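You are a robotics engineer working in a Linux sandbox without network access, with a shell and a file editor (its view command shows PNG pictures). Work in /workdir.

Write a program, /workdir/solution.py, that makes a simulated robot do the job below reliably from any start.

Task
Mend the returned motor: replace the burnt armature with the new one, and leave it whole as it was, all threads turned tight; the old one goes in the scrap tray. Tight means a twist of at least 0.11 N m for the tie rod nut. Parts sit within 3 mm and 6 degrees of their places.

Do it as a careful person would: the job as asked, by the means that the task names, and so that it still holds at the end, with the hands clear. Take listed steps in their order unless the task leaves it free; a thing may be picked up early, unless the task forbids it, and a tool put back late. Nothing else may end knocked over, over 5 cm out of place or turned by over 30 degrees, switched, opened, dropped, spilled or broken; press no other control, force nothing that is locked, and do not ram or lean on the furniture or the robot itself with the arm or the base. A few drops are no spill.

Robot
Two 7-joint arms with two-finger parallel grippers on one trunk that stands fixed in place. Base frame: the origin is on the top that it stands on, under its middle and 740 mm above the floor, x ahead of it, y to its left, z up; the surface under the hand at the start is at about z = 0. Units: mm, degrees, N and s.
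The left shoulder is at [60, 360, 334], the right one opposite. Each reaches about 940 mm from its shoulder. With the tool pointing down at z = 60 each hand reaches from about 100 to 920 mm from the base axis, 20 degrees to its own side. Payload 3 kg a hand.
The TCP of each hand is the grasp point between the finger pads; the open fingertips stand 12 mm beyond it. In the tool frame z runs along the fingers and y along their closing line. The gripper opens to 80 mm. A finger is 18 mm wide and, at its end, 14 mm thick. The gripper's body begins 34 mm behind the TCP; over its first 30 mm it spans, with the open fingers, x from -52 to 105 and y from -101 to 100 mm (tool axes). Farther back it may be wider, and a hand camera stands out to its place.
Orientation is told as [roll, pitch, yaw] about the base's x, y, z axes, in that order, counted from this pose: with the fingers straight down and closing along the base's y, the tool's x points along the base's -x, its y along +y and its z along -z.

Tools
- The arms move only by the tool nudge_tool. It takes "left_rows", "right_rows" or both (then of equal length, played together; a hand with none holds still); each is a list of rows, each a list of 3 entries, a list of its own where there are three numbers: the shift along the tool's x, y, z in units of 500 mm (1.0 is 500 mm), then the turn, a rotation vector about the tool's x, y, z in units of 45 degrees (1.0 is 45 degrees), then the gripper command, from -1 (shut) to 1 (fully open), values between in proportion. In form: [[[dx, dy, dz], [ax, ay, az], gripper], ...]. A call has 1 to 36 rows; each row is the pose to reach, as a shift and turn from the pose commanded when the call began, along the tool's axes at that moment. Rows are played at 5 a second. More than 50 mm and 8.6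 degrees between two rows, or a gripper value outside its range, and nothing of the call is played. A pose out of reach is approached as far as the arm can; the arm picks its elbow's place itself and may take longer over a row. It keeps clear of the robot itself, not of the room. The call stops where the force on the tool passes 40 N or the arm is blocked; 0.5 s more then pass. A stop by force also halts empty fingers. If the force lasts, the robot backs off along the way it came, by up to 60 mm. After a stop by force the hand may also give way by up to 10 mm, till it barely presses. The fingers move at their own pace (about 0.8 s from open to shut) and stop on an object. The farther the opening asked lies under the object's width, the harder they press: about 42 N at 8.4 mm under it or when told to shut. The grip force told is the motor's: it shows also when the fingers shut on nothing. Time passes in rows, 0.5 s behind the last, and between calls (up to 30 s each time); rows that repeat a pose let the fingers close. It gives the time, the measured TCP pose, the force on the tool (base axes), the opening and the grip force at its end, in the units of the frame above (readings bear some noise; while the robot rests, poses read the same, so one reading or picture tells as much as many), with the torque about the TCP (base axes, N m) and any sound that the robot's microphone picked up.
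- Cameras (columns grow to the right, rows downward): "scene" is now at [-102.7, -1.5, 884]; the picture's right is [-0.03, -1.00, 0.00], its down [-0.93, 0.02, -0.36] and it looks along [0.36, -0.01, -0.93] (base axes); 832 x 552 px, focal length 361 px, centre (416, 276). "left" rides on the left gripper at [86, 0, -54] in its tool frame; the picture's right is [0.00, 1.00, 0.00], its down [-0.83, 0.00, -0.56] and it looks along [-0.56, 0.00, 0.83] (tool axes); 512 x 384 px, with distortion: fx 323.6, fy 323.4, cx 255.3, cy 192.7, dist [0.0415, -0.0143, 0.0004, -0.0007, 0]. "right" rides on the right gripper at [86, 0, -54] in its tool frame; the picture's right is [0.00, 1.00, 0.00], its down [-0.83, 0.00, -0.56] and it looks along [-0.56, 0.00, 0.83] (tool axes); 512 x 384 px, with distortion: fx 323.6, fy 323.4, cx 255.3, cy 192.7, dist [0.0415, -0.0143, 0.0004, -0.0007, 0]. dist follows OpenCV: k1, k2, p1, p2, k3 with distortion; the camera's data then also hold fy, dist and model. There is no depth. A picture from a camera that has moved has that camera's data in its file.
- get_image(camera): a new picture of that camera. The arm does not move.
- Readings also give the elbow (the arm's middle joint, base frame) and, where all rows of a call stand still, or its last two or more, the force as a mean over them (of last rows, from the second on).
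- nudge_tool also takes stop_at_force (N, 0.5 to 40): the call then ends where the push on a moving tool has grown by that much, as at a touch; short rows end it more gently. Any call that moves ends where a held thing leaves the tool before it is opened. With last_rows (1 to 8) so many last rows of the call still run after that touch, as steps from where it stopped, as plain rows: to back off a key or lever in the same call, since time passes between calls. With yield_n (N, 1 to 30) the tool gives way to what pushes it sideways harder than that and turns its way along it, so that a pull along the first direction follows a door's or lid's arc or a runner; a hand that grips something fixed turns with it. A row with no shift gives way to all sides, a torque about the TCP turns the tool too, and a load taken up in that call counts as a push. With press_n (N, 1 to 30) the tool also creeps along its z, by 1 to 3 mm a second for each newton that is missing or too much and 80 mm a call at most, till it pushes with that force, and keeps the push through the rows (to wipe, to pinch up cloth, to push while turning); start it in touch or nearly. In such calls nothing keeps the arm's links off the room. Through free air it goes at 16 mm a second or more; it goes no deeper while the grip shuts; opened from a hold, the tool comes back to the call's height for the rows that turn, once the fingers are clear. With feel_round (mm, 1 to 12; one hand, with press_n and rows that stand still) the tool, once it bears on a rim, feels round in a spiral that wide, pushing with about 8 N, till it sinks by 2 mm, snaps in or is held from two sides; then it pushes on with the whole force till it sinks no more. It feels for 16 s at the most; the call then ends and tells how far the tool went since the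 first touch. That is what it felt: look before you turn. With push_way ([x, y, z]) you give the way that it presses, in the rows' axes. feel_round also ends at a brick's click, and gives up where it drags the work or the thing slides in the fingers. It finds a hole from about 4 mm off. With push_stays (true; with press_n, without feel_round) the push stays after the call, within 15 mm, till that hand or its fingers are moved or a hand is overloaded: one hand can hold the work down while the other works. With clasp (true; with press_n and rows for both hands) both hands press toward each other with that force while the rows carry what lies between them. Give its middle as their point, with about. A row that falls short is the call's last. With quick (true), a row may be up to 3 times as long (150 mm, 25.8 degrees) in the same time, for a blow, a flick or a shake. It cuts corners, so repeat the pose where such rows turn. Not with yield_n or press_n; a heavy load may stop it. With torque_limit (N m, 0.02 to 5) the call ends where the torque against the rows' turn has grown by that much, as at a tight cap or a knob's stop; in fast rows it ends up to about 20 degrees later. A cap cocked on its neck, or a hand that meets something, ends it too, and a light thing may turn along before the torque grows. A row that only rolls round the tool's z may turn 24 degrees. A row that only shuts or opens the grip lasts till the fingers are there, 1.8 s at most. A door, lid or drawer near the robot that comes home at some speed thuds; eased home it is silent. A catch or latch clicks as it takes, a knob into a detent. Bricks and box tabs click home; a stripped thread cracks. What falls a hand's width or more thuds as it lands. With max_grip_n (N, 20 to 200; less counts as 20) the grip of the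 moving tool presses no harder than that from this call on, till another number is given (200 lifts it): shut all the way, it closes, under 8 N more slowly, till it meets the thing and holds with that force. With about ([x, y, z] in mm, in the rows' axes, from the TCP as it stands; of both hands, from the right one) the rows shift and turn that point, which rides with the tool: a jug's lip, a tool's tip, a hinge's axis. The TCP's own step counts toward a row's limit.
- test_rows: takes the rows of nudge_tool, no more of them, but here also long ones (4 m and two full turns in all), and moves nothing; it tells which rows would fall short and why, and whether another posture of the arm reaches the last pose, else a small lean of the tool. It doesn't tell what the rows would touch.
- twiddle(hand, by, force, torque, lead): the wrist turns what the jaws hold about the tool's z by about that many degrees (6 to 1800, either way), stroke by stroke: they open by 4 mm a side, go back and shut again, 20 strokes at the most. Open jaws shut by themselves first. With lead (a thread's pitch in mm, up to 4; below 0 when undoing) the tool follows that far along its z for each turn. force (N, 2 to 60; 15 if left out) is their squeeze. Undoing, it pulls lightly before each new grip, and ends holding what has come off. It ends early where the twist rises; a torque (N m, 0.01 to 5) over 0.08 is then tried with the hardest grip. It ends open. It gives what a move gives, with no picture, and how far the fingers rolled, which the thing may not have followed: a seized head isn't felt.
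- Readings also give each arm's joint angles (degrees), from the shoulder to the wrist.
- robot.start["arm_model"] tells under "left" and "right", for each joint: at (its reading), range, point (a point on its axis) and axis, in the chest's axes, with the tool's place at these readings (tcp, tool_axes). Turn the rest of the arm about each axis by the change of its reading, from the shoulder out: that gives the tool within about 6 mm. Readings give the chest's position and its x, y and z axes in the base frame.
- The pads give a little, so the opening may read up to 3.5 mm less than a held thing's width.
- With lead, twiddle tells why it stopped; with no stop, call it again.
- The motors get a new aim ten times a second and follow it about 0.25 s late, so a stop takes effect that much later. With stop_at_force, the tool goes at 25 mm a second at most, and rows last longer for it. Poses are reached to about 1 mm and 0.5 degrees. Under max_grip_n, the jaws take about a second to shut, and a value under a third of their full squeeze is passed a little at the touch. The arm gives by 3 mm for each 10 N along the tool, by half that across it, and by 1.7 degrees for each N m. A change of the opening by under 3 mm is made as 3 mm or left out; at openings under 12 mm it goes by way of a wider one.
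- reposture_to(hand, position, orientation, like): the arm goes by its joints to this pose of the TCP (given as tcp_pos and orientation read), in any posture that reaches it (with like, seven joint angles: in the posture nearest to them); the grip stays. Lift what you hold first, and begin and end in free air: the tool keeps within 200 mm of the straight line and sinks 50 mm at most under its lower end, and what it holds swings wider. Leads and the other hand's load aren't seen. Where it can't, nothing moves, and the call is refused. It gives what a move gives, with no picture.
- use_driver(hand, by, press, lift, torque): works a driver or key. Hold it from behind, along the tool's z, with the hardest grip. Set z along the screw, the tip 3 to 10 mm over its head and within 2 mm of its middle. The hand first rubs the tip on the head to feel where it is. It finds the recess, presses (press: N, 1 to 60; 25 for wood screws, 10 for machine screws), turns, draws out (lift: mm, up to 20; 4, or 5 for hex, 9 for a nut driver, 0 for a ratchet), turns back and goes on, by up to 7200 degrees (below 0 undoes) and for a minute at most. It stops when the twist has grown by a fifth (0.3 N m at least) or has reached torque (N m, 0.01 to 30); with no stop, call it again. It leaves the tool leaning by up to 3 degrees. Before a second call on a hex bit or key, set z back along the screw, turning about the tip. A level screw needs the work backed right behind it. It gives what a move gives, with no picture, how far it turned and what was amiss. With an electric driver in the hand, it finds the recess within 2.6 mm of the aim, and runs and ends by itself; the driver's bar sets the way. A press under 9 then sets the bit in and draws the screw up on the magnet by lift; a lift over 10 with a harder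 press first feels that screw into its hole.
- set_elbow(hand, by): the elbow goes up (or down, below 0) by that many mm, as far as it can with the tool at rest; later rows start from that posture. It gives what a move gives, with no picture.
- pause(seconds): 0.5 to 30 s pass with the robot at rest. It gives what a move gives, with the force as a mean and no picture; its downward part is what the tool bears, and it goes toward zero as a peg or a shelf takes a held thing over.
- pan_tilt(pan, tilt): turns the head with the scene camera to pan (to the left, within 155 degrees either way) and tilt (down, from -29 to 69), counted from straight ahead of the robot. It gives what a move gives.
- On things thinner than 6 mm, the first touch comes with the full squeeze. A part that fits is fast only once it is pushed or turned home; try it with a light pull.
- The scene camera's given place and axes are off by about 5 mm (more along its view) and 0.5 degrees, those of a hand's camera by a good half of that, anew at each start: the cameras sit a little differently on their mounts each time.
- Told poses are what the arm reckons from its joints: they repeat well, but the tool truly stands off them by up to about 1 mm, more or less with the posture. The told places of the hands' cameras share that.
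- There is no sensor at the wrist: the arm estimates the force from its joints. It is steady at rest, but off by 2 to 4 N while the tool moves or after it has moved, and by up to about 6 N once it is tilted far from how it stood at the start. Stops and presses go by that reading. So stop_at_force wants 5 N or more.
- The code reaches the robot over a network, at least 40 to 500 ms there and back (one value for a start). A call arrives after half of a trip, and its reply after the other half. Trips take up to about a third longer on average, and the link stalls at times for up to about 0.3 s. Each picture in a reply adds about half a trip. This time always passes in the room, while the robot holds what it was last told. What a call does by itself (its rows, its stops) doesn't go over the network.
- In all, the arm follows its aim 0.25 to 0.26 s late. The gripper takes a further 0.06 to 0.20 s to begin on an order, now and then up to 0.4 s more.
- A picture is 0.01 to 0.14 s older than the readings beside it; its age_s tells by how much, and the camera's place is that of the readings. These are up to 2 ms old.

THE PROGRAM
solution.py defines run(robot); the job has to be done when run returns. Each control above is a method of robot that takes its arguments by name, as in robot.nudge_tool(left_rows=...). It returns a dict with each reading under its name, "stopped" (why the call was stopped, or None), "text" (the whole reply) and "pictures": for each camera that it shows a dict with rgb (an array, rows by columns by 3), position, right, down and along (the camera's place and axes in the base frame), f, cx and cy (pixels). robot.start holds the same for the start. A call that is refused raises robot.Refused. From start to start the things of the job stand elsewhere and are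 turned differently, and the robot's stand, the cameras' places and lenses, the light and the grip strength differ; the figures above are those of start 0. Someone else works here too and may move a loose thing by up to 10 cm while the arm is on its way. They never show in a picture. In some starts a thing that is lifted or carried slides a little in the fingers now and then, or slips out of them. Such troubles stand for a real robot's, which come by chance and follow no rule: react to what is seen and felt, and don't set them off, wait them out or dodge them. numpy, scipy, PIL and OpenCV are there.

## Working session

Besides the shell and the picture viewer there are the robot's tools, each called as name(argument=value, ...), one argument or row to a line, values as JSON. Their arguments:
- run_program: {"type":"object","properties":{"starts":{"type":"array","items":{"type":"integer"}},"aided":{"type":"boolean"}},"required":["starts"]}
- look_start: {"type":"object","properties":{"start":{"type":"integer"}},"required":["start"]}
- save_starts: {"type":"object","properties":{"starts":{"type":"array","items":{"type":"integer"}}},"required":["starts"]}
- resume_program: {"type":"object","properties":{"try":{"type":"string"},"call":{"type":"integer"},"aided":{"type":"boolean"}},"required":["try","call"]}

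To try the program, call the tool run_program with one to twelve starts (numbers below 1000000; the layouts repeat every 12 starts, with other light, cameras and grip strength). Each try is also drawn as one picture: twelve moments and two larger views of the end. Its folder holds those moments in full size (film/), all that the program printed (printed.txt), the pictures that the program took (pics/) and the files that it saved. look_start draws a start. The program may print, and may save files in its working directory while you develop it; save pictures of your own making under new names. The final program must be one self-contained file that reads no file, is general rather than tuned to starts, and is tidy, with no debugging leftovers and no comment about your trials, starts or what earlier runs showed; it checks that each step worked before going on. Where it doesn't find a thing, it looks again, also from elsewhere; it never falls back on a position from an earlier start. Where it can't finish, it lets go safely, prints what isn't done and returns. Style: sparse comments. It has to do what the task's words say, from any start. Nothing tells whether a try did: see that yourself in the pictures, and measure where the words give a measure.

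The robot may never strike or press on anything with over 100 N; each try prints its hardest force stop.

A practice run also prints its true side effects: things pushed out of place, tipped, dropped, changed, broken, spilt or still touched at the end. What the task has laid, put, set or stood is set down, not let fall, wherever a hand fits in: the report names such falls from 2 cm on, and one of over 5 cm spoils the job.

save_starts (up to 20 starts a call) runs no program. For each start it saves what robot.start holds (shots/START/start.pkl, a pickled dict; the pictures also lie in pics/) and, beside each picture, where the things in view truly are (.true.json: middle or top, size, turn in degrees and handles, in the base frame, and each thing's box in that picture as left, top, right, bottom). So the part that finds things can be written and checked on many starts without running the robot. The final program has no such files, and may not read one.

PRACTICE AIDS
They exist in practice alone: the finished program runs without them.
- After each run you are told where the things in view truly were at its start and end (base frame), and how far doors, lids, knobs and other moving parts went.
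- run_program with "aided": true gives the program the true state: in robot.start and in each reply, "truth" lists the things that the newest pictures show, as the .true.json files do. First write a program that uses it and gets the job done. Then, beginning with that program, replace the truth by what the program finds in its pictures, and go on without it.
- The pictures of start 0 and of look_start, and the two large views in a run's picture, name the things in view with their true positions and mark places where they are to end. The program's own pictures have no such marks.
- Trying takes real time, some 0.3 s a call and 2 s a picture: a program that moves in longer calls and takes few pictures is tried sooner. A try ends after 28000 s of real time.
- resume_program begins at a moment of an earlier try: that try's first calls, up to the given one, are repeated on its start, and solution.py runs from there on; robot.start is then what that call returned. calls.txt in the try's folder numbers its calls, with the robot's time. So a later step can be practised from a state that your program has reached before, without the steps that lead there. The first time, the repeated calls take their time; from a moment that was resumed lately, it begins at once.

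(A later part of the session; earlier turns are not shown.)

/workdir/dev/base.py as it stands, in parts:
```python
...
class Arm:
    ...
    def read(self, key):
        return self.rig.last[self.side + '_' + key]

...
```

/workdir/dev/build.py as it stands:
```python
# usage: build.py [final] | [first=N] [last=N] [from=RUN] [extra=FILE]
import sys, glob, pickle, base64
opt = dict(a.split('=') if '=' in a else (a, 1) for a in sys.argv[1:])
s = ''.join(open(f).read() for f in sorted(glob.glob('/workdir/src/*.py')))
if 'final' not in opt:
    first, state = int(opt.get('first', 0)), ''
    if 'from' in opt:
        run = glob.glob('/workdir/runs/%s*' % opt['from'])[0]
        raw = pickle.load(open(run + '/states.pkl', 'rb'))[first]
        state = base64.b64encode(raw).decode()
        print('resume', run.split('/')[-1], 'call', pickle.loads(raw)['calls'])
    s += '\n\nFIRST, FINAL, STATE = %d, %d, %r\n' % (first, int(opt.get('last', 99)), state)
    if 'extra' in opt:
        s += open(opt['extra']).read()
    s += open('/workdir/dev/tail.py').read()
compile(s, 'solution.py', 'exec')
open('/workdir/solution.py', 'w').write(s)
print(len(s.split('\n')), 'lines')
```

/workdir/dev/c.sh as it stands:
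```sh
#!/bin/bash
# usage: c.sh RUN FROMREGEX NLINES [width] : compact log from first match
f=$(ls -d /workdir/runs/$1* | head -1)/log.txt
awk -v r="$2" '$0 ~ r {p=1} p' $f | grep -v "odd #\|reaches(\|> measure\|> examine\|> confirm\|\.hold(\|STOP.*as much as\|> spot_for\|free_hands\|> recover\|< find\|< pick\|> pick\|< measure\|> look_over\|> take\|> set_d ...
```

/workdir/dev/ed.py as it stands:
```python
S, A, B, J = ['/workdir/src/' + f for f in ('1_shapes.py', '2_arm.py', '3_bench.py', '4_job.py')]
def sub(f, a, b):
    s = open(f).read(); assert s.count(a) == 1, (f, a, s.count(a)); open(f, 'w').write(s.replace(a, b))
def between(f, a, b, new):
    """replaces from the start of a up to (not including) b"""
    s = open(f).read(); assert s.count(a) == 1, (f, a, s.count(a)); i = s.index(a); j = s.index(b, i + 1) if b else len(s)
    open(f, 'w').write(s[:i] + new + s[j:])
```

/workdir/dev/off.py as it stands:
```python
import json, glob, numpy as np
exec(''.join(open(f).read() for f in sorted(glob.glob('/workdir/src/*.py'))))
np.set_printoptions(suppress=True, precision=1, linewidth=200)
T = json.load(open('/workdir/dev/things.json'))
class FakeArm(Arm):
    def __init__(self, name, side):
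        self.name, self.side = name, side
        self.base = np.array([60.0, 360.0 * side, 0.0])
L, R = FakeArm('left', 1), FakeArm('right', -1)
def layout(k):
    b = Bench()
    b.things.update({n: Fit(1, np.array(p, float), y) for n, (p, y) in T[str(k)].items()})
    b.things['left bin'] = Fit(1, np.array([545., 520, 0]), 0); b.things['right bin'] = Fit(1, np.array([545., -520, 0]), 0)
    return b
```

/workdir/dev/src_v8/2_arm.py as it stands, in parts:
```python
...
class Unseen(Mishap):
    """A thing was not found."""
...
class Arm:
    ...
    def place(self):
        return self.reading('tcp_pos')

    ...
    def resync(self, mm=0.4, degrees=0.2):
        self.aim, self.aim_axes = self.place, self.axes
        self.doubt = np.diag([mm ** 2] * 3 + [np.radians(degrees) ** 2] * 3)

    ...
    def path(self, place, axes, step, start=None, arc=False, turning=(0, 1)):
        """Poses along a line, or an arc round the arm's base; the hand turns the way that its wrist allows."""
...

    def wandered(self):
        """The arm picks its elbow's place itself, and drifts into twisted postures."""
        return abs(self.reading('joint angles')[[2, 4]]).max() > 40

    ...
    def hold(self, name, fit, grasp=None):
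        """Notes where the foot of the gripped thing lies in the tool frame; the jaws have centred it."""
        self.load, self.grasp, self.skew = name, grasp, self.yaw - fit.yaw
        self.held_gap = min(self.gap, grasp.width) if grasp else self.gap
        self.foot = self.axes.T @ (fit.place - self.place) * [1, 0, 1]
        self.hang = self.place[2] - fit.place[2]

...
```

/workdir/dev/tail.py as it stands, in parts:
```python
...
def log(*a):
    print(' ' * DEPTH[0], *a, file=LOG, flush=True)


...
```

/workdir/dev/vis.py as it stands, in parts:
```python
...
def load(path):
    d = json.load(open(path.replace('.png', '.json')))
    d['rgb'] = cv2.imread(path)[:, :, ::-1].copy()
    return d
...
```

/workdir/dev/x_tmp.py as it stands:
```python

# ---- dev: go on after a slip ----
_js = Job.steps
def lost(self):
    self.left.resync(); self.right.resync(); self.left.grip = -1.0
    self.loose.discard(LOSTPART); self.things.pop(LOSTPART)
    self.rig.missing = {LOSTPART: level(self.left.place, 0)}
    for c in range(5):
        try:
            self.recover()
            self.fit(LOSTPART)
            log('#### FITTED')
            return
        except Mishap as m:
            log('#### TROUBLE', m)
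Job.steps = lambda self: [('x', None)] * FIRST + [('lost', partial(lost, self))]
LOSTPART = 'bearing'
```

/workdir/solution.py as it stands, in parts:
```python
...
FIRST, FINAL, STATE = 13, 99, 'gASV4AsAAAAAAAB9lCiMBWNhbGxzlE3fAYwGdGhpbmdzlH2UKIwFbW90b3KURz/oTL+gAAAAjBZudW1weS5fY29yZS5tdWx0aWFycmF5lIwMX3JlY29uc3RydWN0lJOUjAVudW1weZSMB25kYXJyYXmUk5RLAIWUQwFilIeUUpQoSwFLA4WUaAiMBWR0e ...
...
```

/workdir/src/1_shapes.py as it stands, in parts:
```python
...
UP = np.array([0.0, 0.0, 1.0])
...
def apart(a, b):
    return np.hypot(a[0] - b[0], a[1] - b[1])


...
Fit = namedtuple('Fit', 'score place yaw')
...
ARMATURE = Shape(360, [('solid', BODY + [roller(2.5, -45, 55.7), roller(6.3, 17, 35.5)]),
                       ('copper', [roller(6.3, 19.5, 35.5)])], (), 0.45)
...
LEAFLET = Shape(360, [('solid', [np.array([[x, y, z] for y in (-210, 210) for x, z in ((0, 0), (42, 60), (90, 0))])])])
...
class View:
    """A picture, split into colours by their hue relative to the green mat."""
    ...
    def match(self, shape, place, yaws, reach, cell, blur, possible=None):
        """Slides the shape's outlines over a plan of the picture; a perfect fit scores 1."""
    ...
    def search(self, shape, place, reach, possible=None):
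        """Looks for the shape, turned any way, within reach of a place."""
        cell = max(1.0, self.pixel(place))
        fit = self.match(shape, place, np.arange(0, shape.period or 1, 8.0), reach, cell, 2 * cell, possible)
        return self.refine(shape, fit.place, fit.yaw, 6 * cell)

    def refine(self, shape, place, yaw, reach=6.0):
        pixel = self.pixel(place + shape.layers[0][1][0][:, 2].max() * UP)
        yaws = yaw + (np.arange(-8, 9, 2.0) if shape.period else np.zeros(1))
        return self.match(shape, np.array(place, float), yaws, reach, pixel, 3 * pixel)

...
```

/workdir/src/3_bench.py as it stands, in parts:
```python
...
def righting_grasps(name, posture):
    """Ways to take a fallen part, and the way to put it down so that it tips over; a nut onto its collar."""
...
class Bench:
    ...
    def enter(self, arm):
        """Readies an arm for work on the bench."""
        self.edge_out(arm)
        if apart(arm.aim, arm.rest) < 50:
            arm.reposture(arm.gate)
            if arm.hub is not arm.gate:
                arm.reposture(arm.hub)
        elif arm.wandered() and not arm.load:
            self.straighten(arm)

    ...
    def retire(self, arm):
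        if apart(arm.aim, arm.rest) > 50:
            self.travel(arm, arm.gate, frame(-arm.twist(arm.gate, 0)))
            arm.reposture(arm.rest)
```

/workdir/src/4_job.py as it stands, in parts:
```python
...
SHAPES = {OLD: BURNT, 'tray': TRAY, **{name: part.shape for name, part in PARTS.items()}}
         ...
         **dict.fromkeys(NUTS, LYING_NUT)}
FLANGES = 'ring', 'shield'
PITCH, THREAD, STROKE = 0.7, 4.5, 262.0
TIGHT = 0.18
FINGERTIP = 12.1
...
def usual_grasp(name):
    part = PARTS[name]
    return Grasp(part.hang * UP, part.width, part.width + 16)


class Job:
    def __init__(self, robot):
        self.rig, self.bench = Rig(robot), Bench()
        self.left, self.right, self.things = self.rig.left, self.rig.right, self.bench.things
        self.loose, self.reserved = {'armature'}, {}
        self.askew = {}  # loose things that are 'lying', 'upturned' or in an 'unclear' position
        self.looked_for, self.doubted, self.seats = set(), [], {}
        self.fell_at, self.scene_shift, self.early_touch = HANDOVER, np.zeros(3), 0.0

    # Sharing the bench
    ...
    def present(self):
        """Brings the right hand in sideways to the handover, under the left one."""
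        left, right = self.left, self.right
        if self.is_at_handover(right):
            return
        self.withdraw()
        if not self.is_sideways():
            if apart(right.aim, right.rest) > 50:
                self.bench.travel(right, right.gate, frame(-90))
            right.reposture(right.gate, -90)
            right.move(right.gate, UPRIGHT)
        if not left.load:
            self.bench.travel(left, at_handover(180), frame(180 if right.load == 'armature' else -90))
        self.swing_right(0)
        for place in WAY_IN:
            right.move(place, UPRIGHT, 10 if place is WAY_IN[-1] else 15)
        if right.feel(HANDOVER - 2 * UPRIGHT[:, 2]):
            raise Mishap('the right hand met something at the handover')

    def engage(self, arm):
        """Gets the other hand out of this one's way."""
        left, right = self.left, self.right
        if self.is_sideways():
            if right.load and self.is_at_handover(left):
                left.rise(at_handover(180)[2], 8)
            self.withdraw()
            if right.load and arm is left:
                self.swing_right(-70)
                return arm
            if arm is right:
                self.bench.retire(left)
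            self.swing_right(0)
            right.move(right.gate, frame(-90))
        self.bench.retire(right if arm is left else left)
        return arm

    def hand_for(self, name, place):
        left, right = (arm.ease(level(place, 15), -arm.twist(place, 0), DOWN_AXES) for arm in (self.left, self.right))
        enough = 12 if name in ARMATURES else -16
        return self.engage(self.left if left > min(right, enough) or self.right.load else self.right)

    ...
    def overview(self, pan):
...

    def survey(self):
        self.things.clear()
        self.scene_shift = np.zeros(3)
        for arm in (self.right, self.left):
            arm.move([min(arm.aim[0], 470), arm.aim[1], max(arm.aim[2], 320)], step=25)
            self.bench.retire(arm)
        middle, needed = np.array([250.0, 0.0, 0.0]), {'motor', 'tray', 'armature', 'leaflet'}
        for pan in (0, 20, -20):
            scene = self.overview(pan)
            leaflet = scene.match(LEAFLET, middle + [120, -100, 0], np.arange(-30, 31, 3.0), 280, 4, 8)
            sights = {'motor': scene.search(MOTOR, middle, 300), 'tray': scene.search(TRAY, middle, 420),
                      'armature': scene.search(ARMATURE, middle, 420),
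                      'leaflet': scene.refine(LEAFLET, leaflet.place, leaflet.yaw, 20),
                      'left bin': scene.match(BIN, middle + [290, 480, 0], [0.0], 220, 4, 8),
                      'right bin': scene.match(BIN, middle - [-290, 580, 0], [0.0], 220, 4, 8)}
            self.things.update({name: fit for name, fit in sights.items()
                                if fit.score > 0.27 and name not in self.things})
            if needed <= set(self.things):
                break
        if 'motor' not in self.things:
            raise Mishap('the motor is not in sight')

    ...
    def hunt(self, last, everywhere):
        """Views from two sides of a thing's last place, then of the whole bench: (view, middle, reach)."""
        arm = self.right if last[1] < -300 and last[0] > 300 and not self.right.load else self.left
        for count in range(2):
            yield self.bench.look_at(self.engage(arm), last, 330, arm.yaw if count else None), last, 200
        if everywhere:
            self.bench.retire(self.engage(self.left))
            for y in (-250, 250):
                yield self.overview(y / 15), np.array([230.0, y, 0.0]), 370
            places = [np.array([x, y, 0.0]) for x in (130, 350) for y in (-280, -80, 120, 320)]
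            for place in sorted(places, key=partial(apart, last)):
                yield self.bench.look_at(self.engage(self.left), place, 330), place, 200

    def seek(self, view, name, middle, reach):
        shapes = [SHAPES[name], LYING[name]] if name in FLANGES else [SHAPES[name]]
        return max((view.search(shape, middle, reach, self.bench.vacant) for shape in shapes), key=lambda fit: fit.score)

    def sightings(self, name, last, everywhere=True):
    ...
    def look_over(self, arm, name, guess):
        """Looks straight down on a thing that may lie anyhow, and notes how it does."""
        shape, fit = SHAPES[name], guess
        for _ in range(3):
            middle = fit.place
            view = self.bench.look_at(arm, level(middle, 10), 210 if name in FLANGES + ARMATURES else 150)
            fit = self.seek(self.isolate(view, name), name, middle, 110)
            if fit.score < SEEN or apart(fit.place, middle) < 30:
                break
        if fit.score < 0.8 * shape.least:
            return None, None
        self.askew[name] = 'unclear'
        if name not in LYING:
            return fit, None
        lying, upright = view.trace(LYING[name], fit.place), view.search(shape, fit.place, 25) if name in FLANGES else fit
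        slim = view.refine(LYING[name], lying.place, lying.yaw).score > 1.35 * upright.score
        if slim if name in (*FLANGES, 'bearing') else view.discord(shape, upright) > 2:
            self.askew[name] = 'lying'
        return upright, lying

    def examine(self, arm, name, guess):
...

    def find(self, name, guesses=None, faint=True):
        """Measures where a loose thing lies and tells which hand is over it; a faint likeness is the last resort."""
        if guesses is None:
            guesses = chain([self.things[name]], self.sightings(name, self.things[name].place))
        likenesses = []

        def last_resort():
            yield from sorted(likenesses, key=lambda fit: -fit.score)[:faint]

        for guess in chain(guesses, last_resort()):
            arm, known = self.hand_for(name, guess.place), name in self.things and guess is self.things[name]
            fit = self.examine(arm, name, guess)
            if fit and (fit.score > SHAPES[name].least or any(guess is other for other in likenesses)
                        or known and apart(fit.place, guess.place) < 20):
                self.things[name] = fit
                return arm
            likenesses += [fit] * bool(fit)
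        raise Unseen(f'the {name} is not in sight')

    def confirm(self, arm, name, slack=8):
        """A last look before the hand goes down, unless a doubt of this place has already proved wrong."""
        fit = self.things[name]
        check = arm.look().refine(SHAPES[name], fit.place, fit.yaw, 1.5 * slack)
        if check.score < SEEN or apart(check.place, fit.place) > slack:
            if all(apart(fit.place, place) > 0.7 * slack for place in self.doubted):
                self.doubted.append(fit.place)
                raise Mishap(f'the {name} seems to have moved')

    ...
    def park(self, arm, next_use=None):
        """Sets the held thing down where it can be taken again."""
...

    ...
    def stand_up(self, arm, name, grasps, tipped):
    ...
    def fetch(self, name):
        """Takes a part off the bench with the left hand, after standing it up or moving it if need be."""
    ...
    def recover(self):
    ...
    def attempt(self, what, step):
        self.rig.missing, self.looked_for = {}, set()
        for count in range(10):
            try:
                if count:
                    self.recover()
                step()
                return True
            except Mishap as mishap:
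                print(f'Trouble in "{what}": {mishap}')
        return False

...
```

View /workdir/dev/t.png

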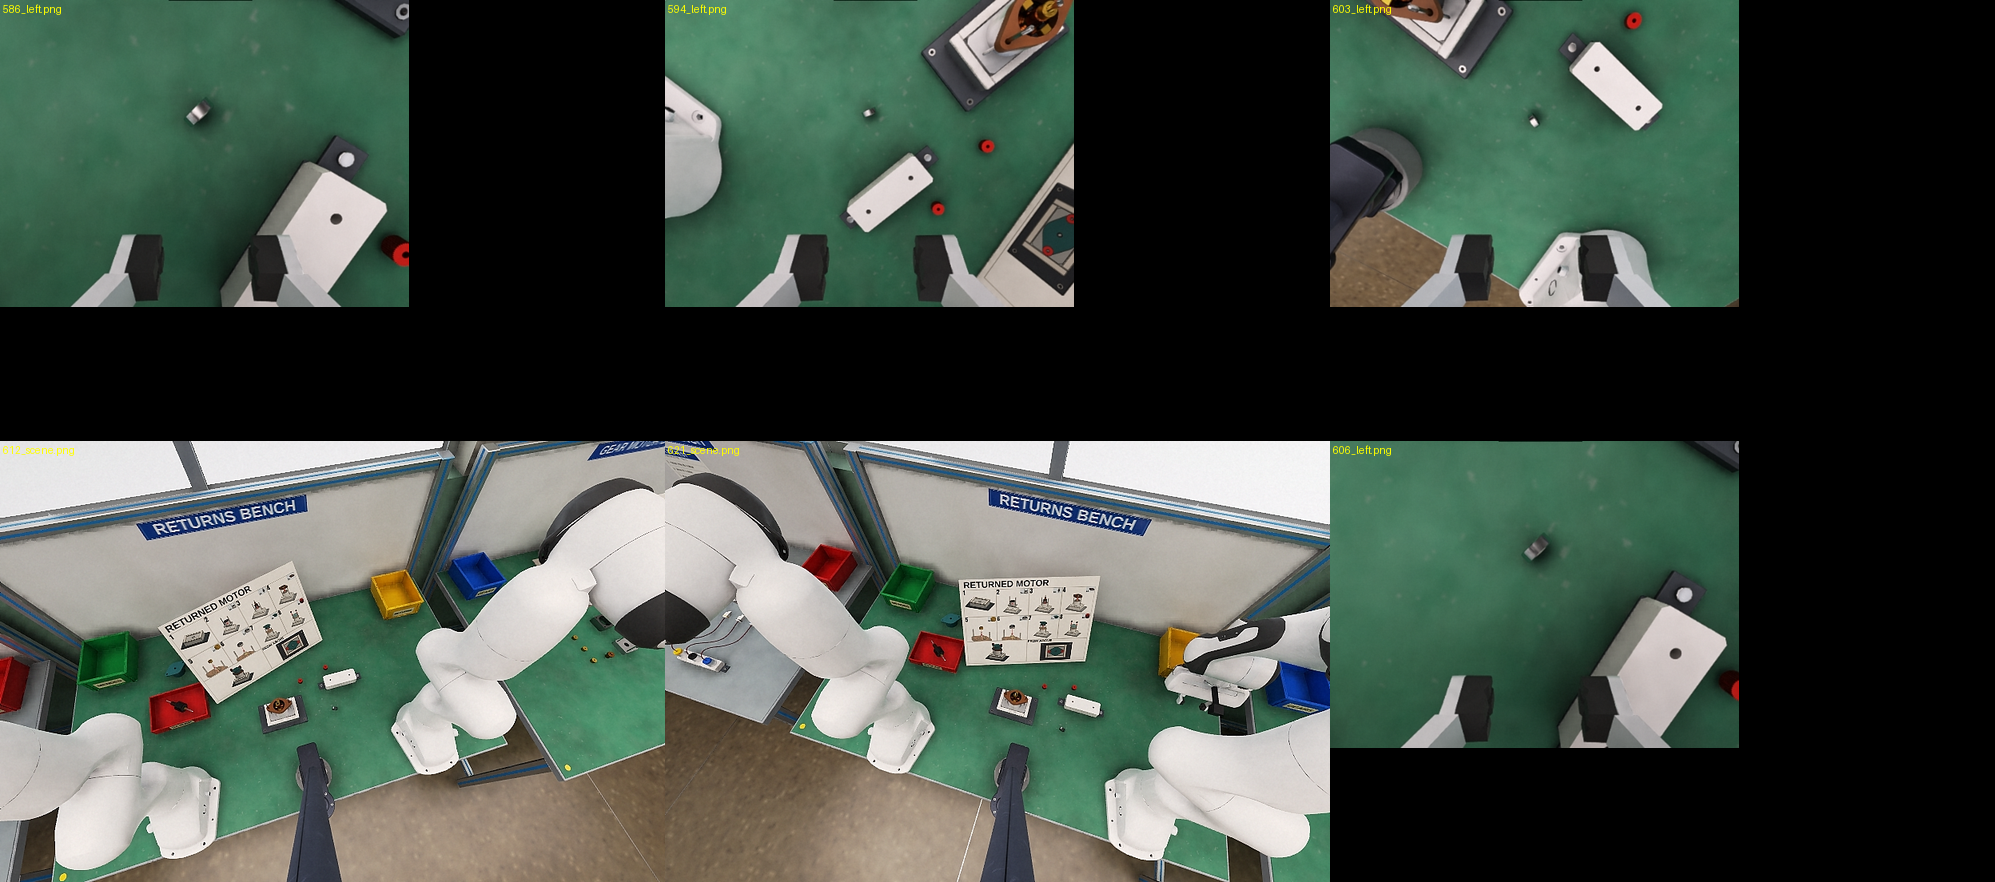

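```bash
cd /workdir && cp -r src dev/src_v9 && cat > dev/e1.py <<'E'
import sys; sys.path.insert(0, 'dev')
from ed import *
sub(J, """FLANGES = 'ring', 'shield'
""", """FLANGES = 'ring', 'shield'
DISCS = *FLANGES, 'bearing'  # these look quite different on edge
""")
sub(J, "if name in FLANGES else [SHAPES[name]]", "if name in DISCS else [SHAPES[name]]")
sub(J, "view.search(shape, fit.place, 25) if name in FLANGES else fit", "view.search(shape, fit.place, 25) if name in DISCS else fit")
sub(J, "if slim if name in (*FLANGES, 'bearing') else", "if slim if name in DISCS else")
s = open(J).read()
a, b = s.index("    def find(self, name, guesses"), s.index("    def confirm(self")
s = s[:a] + '''    def find(self, name, guesses=None, faint=True):
        """Measures where a loose thing lies and tells which hand is over it; a faint likeness is the last resort."""
        known, likenesses = self.things.get(name), []
        for guess in guesses or chain([known], self.sightings(name, known.place)):
            arm = self.hand_for(name, guess.place)
            fit = self.examine(arm, name, guess)
            if fit and (fit.score > SHAPES[name].least or known and apart(fit.place, known.place) < 20):
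                self.things[name] = fit
                return arm
            if fit:
                likenesses.append(fit)
        if not (faint and likenesses):
            raise Unseen(f'the {name} is not in sight')
        self.things[name] = max(likenesses, key=lambda fit: fit.score)
        return self.find(name, [self.things[name]], False)

''' + s[b:]
open(J, 'w').write(s)
sub(J, """        self.bench.retire(right if arm is left else left)
        return arm
""", """        self.stand_back(right if arm is left else left)
        return arm

    def stand_back(self, arm):
        \"\"\"Rests an arm, and uses the clear view to see whether the leaflet has been moved.\"\"\"
        if apart(arm.aim, arm.rest) > 50:
            self.bench.retire(arm)
            leaflet = find_leaflet(self.overview(0))
            if leaflet.score > 0.45:
                self.things['leaflet'] = leaflet
""")
sub(J, "            self.bench.retire(self.engage(self.left))\n            for y in", "            self.stand_back(self.engage(self.left))\n            for y in")
sub(J, """            leaflet = scene.match(LEAFLET, middle + [120, -100, 0], np.arange(-30, 31, 3.0), 280, 4, 8)
""", "")
sub(J, """                      'armature': scene.search(ARMATURE, middle, 420),
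                      'leaflet': scene.refine(LEAFLET, leaflet.place, leaflet.yaw, 20),
""", """                      'armature': scene.search(ARMATURE, middle, 420), 'leaflet': find_leaflet(scene),
""")
sub(J, """class Job:
""", """def find_leaflet(scene):
    rough = scene.match(LEAFLET, np.array([370.0, -100.0, 0.0]), np.arange(-30, 31, 3.0), 280, 4, 8)
    return scene.refine(LEAFLET, rough.place, rough.yaw, 20)


class Job:
""")
E
python dev/e1.py && cat > dev/t1.py <<'E'
import sys, pickle; sys.path.insert(0,'dev')
from vis import load
from off import *
for r in sorted(glob.glob('runs/053*')) + sorted(glob.glob('runs/047*'))[:6] + ['runs/055_start187']:
    out = []
    for f in sorted(glob.glob(r + '/pics/*_scene.png'))[:4]:
        fit = find_leaflet(View(load(f)))
        out.append('%.2f %s %.0f' % (fit.score, fit.place[:2].round(), fit.yaw))
    print(r[5:], ' | '.join(out))
E
python dev/t1.py
```

```text
053_start180 0.41 [306. -93.] 1 | 0.41 [305. -94.] 1
053_start181 0.54 [ 418. -194.] 3 | 0.54 [ 417. -193.] 3
053_start182 0.53 [406. -82.] -1 | 0.53 [405. -81.] -1
053_start183 0.55 [ 393. -198.] 2 | 0.55 [ 392. -198.] 1
053_start184 0.54 [ 365. -253.] 15 | 0.54 [ 363. -251.] 15
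053_start185 0.53 [420. -69.] -3 | 0.53 [418. -68.] -3
053_start186 0.54 [395. -31.] 3 | 0.53 [396. -31.] 3
053_start187 0.55 [368. -18.] 12 | 0.55 [371. -19.] 12
053_start188 0.55 [ 362. -284.] 11 | 0.55 [ 361. -287.] 11
053_start189 0.54 [374. -93.] 9 | 0.54 [374. -93.] 9
053_start190 0.56 [ 355. -233.] -6 | 0.55 [ 357. -233.] -6
053_start191 0.53 [438.  42.] 2 | 0.52 [439.  41.] 2
047_start168 0.41 [307. -87.] 0 | 0.41 [308. -87.] 0
047_start169 0.55 [ 415. -192.] 4 | 0.55 [ 416. -194.] 4
047_start170 0.53 [415. -83.] -1 | 0.53 [414. -82.] -1
047_start171 0.55 [ 391. -192.] 2 | 0.55 [ 390. -194.] 2
047_start172 0.54 [ 382. -243.] 15 | 0.54 [ 381. -241.] 15
047_start173 0.54 [417. -73.] -3 | 0.54 [416. -72.] -4
055_start187 0.55 [457. 100.] -4 | 0.55 [450. 104.] -4 | 0.50 [384.  52.] 19 | 0.50 [378.  56.] 19
```

```bash
cd /workdir && cat > dev/e1.py <<'E'
import sys; sys.path.insert(0, 'dev')
from ed import *
s = open(J).read()
a, b = s.index("    def stand_back(self"), s.index("    def hand_for(self")
s = s[:a] + '''    def stand_back(self, arm):
        """Rests an arm; if that clears the view, it sees whether the leaflet has been moved."""
        if not arm.is_resting():
            self.bench.retire(arm)
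            if self.left.is_resting() and self.right.is_resting():
                leaflet = find_leaflet(self.overview(0))
                if leaflet.score > 0.38:
                    self.things['leaflet'] = leaflet

''' + s[b:]
open(J, 'w').write(s)
sub(J, "if apart(right.aim, right.rest) > 50:", "if not right.is_resting():")
sub(B, "if apart(arm.aim, arm.rest) < 50:", "if arm.is_resting():")
sub(B, "if apart(arm.aim, arm.rest) > 50:", "if not arm.is_resting():")
sub(A, "    def wandered(self):", '''    def is_resting(self):
        return apart(self.aim, self.rest) < 50

    def wandered(self):''')
E
python dev/e1.py; grep -n "\.rest" src/*.py; cat >> dev/x_tmp.py <<'E'
_lost = lost
def lost(self):
    self.things['leaflet'] = Fit(1, np.array([378., 52, 0]), 19)
    _lost(self)
E
sed -i 's/partial(lost, self)/lambda: lost(self)/' dev/x_tmp.py; python dev/build.py first=13 from=053_start187 extra=dev/x_tmp.py
```

```text
src/2_arm.py:44:        self.rest, self.gate = np.array([10.0, 920.0 * side, 400.0]), np.array([400.0, 460.0 * side, 380.0])
src/2_arm.py:181:        return apart(self.aim, self.rest) < 50
src/3_bench.py:277:            arm.reposture(arm.rest)
resume 053_start187 call 479
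1886 lines
```

resume_program(
  try="053_start187",
  call=505,
  aided=true,
)

```text
start 187: the program ran to its end; ended at 1112 s after 27 calls; force stops 0; side effects: none; picture: runs/056_start187/film.png
truly, at the start (base frame, mm): motor housing middle [210.0, 50.0, 76.0], turned -90.0 degrees; new armature middle [236.0, -38.0, 15.0], turned -162.0 degrees; brush ring middle [210.0, 50.0, 82.0], turned -90.0 degrees; end shield middle [210.0, 50.0, 101.0], turned -90.0 degrees; tie rod nut middle [210.0, 81.0, 122.0], turned -90.0 degrees; tie rod nut middle [210.0, 19.0, 122.0], turned -90.0 degrees; scrap tray top [321.0, 361.0, 4.0], turned -87.0 degrees; returned motor leaflet middle [457.0, -4.0, 133.0], turned -78.0 degrees; scrap tray middle [321.0, 361.0, 15.0], turned -87.0 degrees; parts bin middle [545.0, 570.0, 35.0], turned -90.0 degrees
truly, at the end (base frame, mm): motor housing middle [210.0, 50.0, 76.0], turned -89.0 degrees; new armature middle [210.0, 50.0, 64.0], turned -141.0 degrees; brush ring middle [211.0, 49.0, 82.0], turned -89.0 degrees; brass spacer middle [211.0, 50.0, 98.0], turned -74.0 degrees; rear bearing middle [211.0, 50.0, 105.0], turned -89.0 degrees; end shield middle [461.0, 365.0, 14.0], turned -60.0 degrees; tie rod nut middle [304.0, -30.0, 7.0], turned -66.0 degrees; tie rod nut middle [329.0, -126.0, 7.0], turned -64.0 degrees; returned motor leaflet middle [463.0, 83.0, 133.0], turned -70.0 degrees; scrap tray middle [321.0, 361.0, 15.0], turned -87.0 degrees
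The motor is mended and the burnt armature is in the scrap tray.
```

```bash
cd /workdir; dev/c.sh 056 "STEP" 50
```

```text
 ==== STEP 13 lost after call 479 t 1065.7
 edge_out(L) 
 edge_out(R) 
 > clear_ring(bearing)
 > stand_back(R)
 L.feel([210.59 69.57 102.1 ]) -> False | #485 t1077 p[210.6 69.7 102.3] ypr[-89.2 0. -0.1] gap 48.1/0 j[90 -31 -10 -19]
 L.feel([211.16 30.57 102.1 ]) -> False | #492 t1090 p[211.8 30.6 101.8] ypr[-89.2 0. 0. ] gap 48.5/0 j[94 -29 0 -23]
 > find(bearing False)
 > stand_back(R)
 edge_out(L) 
 L.look() -> | #498 t1096 p[220.3 -5.7 245.7] ypr[-79.9 24.9 0.1] gap 20/0 j[92 -24 -6 -7]
 truth motor housing [210, 50, 76] yaw -89 tilt 0
 truth new armature [210, 50, 64] yaw -141 tilt 0
 truth brush ring [211, 49, 82] yaw -89 tilt 0
 truth rear bearing [211, 50, 110] yaw -89 tilt 0
 truth tie rod nut [304, -30, 7] yaw -66 tilt 0
 truth returned motor leaflet [463, 83, 133] yaw -70 tilt 0
 search(BEARING [210.9 49.9 0. ] 200 ) -> Fit(0.12 [322.07 185.78 0. ] 0) 
 search(LYING_BEARING [210.9 49.9 0. ] 200 ) -> Fit(0.19 [324.69 184.58 0. ] 1.9) 
 > stand_back(R)
 edge_out(L) 
 L.look() -> | #501 t1099 p[219.2 52.2 251.2] ypr[-160.1 10. 0. ] gap 20/0 j[97 -31 -33 -69]
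 truth brass spacer [211, 50, 98] yaw -74 tilt 0
 truth tie rod nut [329, -126, 7] yaw -64 tilt 0
 search(BEARING [210.9 49.9 0. ] 200 ) -> Fit(0.01 [332.31 38.31 0. ] 0) 
 search(LYING_BEARING [210.9 49.9 0. ] 200 ) -> Fit(0.01 [318.08 38.22 0. ] 103.8) 
 > fit(bearing)
 > probe(bearing 30)
 > stand_back(R)
 > touch([210.88 50.07 160. ] -89.16 8 94.00 30)
 L.feel([210.88 50.07 106.1 ] 30 1.50) -> True | #505 t1111 p[212.5 47.2 120.7] ypr[-89.1 -0.3 0.3] gap 8.1/0 j[92 -31 -11 -17]
 < touch -> 108.60 {'bearing': 'unclear'}
 < probe -> 101.60 {'bearing': 'unclear'}
 #### FITTED
 ==== END calls 506 t 1112.4
```

```bash
cd /workdir && awk '$2>1104 && $2<1119' runs/055_start187/calls.txt; cat > dev/x_tmp.py <<'E'

def lost(self):
    self.left.resync(); self.right.resync(); self.left.grip = -0.125
    self.things['leaflet'] = Fit(1, np.array([378., 52, 0]), 19)
    self.things['bearing'] = Fit(1, np.array([184., -114, 0]), 180); self.askew['bearing'] = 'unclear'
    for c in range(3):
        try:
            self.recover()
            self.fit('bearing')
            log('#### FITTED')
            return
        except Mishap as m:
            log('#### TROUBLE', m)
Job.steps = lambda self: [('x', None)] * FIRST + [('lost', partial(lost, self))]
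E
python dev/build.py first=13 from=053_start187 extra=dev/x_tmp.py
```

```text
525 1106.4 s nudge_tool
526 1107.5 s nudge_tool
527 1109.1 s nudge_tool
528 1109.4 s test_rows
529 1117.1 s nudge_tool
530 1118.1 s nudge_tool
531 1118.1 s get_image
532 1118.3 s test_rows
533 1118.4 s test_rows
534 1118.5 s test_rows
resume 053_start187 call 479
1879 lines
```

resume_program(
  try="055_start187",
  call=527,
  aided=true,
)

```text
start 187: the program ran to its end; ended at 1112 s after 10 calls; force stops 1, the hardest at 43 N; side effects: none; picture: runs/057_start187/film.png
truly, at the start (base frame, mm): motor housing middle [210.0, 50.0, 76.0], turned -90.0 degrees; new armature middle [236.0, -38.0, 15.0], turned -162.0 degrees; brush ring middle [210.0, 50.0, 82.0], turned -90.0 degrees; end shield middle [210.0, 50.0, 101.0], turned -90.0 degrees; tie rod nut middle [210.0, 81.0, 122.0], turned -90.0 degrees; tie rod nut middle [210.0, 19.0, 122.0], turned -90.0 degrees; scrap tray top [321.0, 361.0, 4.0], turned -87.0 degrees; returned motor leaflet middle [457.0, -4.0, 133.0], turned -78.0 degrees; scrap tray middle [321.0, 361.0, 15.0], turned -87.0 degrees; parts bin middle [545.0, 570.0, 35.0], turned -90.0 degrees
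truly, at the end (base frame, mm): motor housing middle [50.0, 138.0, 22.0], turned -9.0 degrees; new armature middle [168.0, 186.0, 15.0], turned -178.0 degrees; brush ring middle [161.0, 218.0, 22.0], turned -172.0 degrees; brass spacer middle [167.0, 225.0, 14.0], turned -178.0 degrees; end shield middle [461.0, 365.0, 14.0], turned -60.0 degrees; returned motor leaflet middle [463.0, 83.0, 133.0], turned -70.0 degrees; scrap tray middle [321.0, 361.0, 15.0], turned -87.0 degrees
The motor is mended and the burnt armature is in the scrap tray.
```

```bash
cd /workdir; cat runs/057_start187/log.txt | cut -c1-220 | head -40; tail -16 runs/057_start187/calls.txt; sed -n 503,528p runs/055_start187/calls.txt | tr '\n' ';'
```

```text
 ==== STEP 13 lost after call 479 t 1103.9
 > recover()
  > free_hands()
   edge_out(L) -> None 
   edge_out(R) -> None 
 > fit(bearing)
  > measure_site(bearing)
   > stand_back(R)
   > measure(L RODS Fit(0.76 [210.88  50.07   0.  ] -89.2))
    edge_out(L) -> None 
    L.look() ->  | #483 t1109 p[210.3  50.4 177. ] ypr[160.8   0.    0.2] e[-0.35  0.1  -0.48] F[ 1.2 -1.2  0. ] T0.17 gap 35.1/0 j[  93  -34  -21 -120]
          truth motor housing [50.0, 138.0, 22.0] yaw -9.0 tilt 92
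          truth new armature [168.0, 186.0, 15.0] yaw -178.0 tilt 90
          truth brush ring [161.0, 218.0, 22.0] yaw -172.0 tilt 90
          truth brass spacer [167.0, 225.0, 14.0] yaw -178.0 tilt 90
          truth returned motor leaflet [463.0, 83.0, 133.0] yaw -70.0 tilt 0
    search(RODS [210.88  50.07   0.  ] 8.00) -> Fit(0.13 [203.76  59.13   0.  ] 19.4) 
    locate(RODS Fit(0.76 [210.88  50.07   0.  ] -89.2) 8.00) -> Fit(0.14 [202.61  63.42   0.  ] -168.6) 
   !! measure_site(bearing) the tie rods are not in sight 
  !! fit(bearing) the tie rods are not in sight 
 #### TROUBLE the tie rods are not in sight
 > recover()
  > free_hands()
   edge_out(L) -> None 
   edge_out(R) -> None 
 > fit(bearing)
  > measure_site(bearing)
   > stand_back(R)
   > measure(L RODS Fit(0.76 [210.88  50.07   0.  ] -89.2))
    L.look() ->  | #486 t1110 p[211.3  50.  178. ] ypr[160.9   0.    0.1] e[ 0.42 -0.07  0.  ] F[ 0.5 -0.2 -0.3] T0.04 gap 35.1/0 j[  93  -34  -21 -120]
    search(RODS [210.88  50.07   0.  ] 8.00) -> Fit(0.13 [204.43  56.79   0.  ] 23.2) 
    locate(RODS Fit(0.76 [210.88  50.07   0.  ] -89.2) 8.00) -> Fit(0.13 [203.96  58.07   0.  ] -159.1) 
   !! measure_site(bearing) the tie rods are not in sight 
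  !! fit(bearing) the tie rods are not in sight 
 #### TROUBLE the tie rods are not in sight
 > recover()
  > free_hands()
   edge_out(L) -> None 
   edge_out(R) -> None 
 > fit(bearing)
522 1092.3 s test_rows
523 1092.5 s test_rows
524 1099.0 s nudge_tool
525 1101.2 s nudge_tool
526 1102.4 s nudge_tool
527 1103.9 s nudge_tool
528 1107.5 s nudge_tool
529 1107.6 s test_rows
530 1109.3 s nudge_tool
531 1109.4 s get_image
532 1109.7 s test_rows
533 1110.4 s nudge_tool
534 1110.5 s get_image
535 1110.7 s test_rows
536 1111.5 s nudge_tool
537 1111.5 s get_image
503 1059.1 s nudge_tool;504 1059.3 s test_rows;505 1065.4 s nudge_tool;506 1066.1 s nudge_tool;507 1067.5 s nudge_tool;508 1067.6 s test_rows;509 1068.9 s nudge_tool;510 1075.3 s nudge_tool;511 1076.6 s nudge_tool;512 1077.6 s nudge_tool;513 1079.3 s nudge_tool;514 1080.5 s nudge_tool;515 1080.6 s test_rows;516 1082.2 s nudge_tool;517 1088.7 s nudge_tool;518 1090.4 s nudge_tool;519 1091.1 s nudge_tool;520 1094.7 s nudge_tool;521 1095.6 s test_rows;522 1095.7 s test_rows;523 1095.9 s test_rows;524 1102.2 s nudge_tool;525 1106.4 s nudge_tool;526 1107.5 s nudge_tool;527 1109.1 s nudge_tool;528 1109.4 s test_rows;
```

View /workdir/runs/057_start187/film.png

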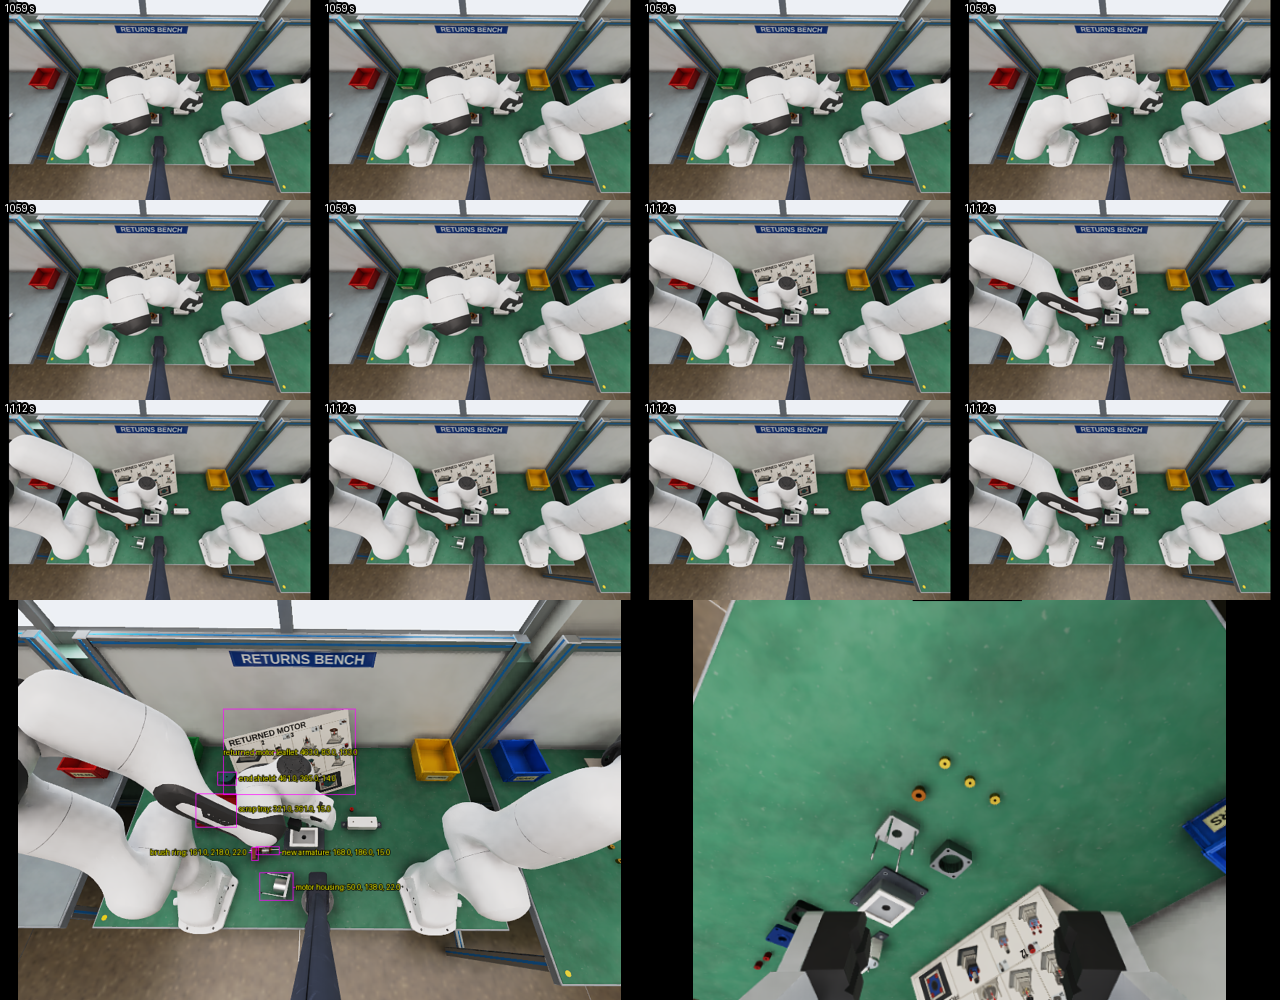

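```bash
cd /workdir; cat > dev/x_tmp.py <<'E'

def lost(self):
    L = self.left
    L.resync(); self.right.resync(); L.grip = -1.0
    self.things['leaflet'] = Fit(1, np.array([378., 52, 0]), 19)
    fit = self.things.pop('bearing'); self.loose.remove('bearing')
    L.hold('bearing', Fit(1, L.place - 13.5 * UP, 0), usual_grasp('bearing'))
    self.park(L)
    for k in range(2):
        self.find('bearing')
        self.stand_up(L, 'bearing', *righting_grasps('bearing', 'lying'))
        log('#### TIPPED')
        self.askew['bearing'] = 'unclear'
        for c in range(3):
            try:
                self.recover()
                self.fetch('bearing')
                log('#### FETCHED')
                self.park(L)
                break
            except Mishap as m:
                log('#### TROUBLE', m)
Job.steps = lambda self: [('x', None)] * FIRST + [('lost', partial(lost, self))]
E
sed -i 's/for count in range(10):/for count in range(10):/' src/4_job.py; python dev/build.py first=13 from=053_start187 extra=dev/x_tmp.py
```

```text
resume 053_start187 call 479
1888 lines
```

resume_program(
  try="053_start187",
  call=503,
  aided=true,
)

```text
start 187: the program ran to its end; ended at 1608 s after 340 calls; force stops 0; side effects: none; picture: runs/058_start187/film.png
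truly, at the start (base frame, mm): motor housing middle [210.0, 50.0, 76.0], turned -90.0 degrees; new armature middle [236.0, -38.0, 15.0], turned -162.0 degrees; brush ring middle [210.0, 50.0, 82.0], turned -90.0 degrees; end shield middle [210.0, 50.0, 101.0], turned -90.0 degrees; tie rod nut middle [210.0, 81.0, 122.0], turned -90.0 degrees; tie rod nut middle [210.0, 19.0, 122.0], turned -90.0 degrees; scrap tray top [321.0, 361.0, 4.0], turned -87.0 degrees; returned motor leaflet middle [457.0, -4.0, 133.0], turned -78.0 degrees; scrap tray middle [321.0, 361.0, 15.0], turned -87.0 degrees; parts bin middle [545.0, 570.0, 35.0], turned -90.0 degrees
truly, at the end (base frame, mm): motor housing middle [210.0, 50.0, 76.0], turned -89.0 degrees; new armature middle [210.0, 50.0, 64.0], turned -141.0 degrees; brush ring middle [211.0, 49.0, 82.0], turned -89.0 degrees; rear bearing middle [173.0, -112.0, 4.0], turned 136.0 degrees; end shield middle [461.0, 365.0, 14.0], turned -60.0 degrees; tie rod nut middle [304.0, -30.0, 7.0], turned -66.0 degrees; burnt armature middle [323.0, 360.0, 19.0], turned -37.0 degrees; scrap tray top [321.0, 361.0, 4.0], turned -87.0 degrees
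Trouble in "lost": the bearing seems to have moved
Trouble in "lost": the bearing slipped out of the left hand
Trouble in "lost": the hand met something beside the bearing
Trouble in "lost": the bearing slipped out of the left hand
Trouble in "lost": the bearing slipped out of the left hand
Trouble in "lost": the bearing seems to have moved
Trouble in "lost": the bearing slipped out of the left hand
Trouble in "lost": the bearing seems to have moved
Trouble in "lost": the bearing slipped out of the left hand
Trouble in "lost": the hand met something beside the bearing
Not done: lost
```

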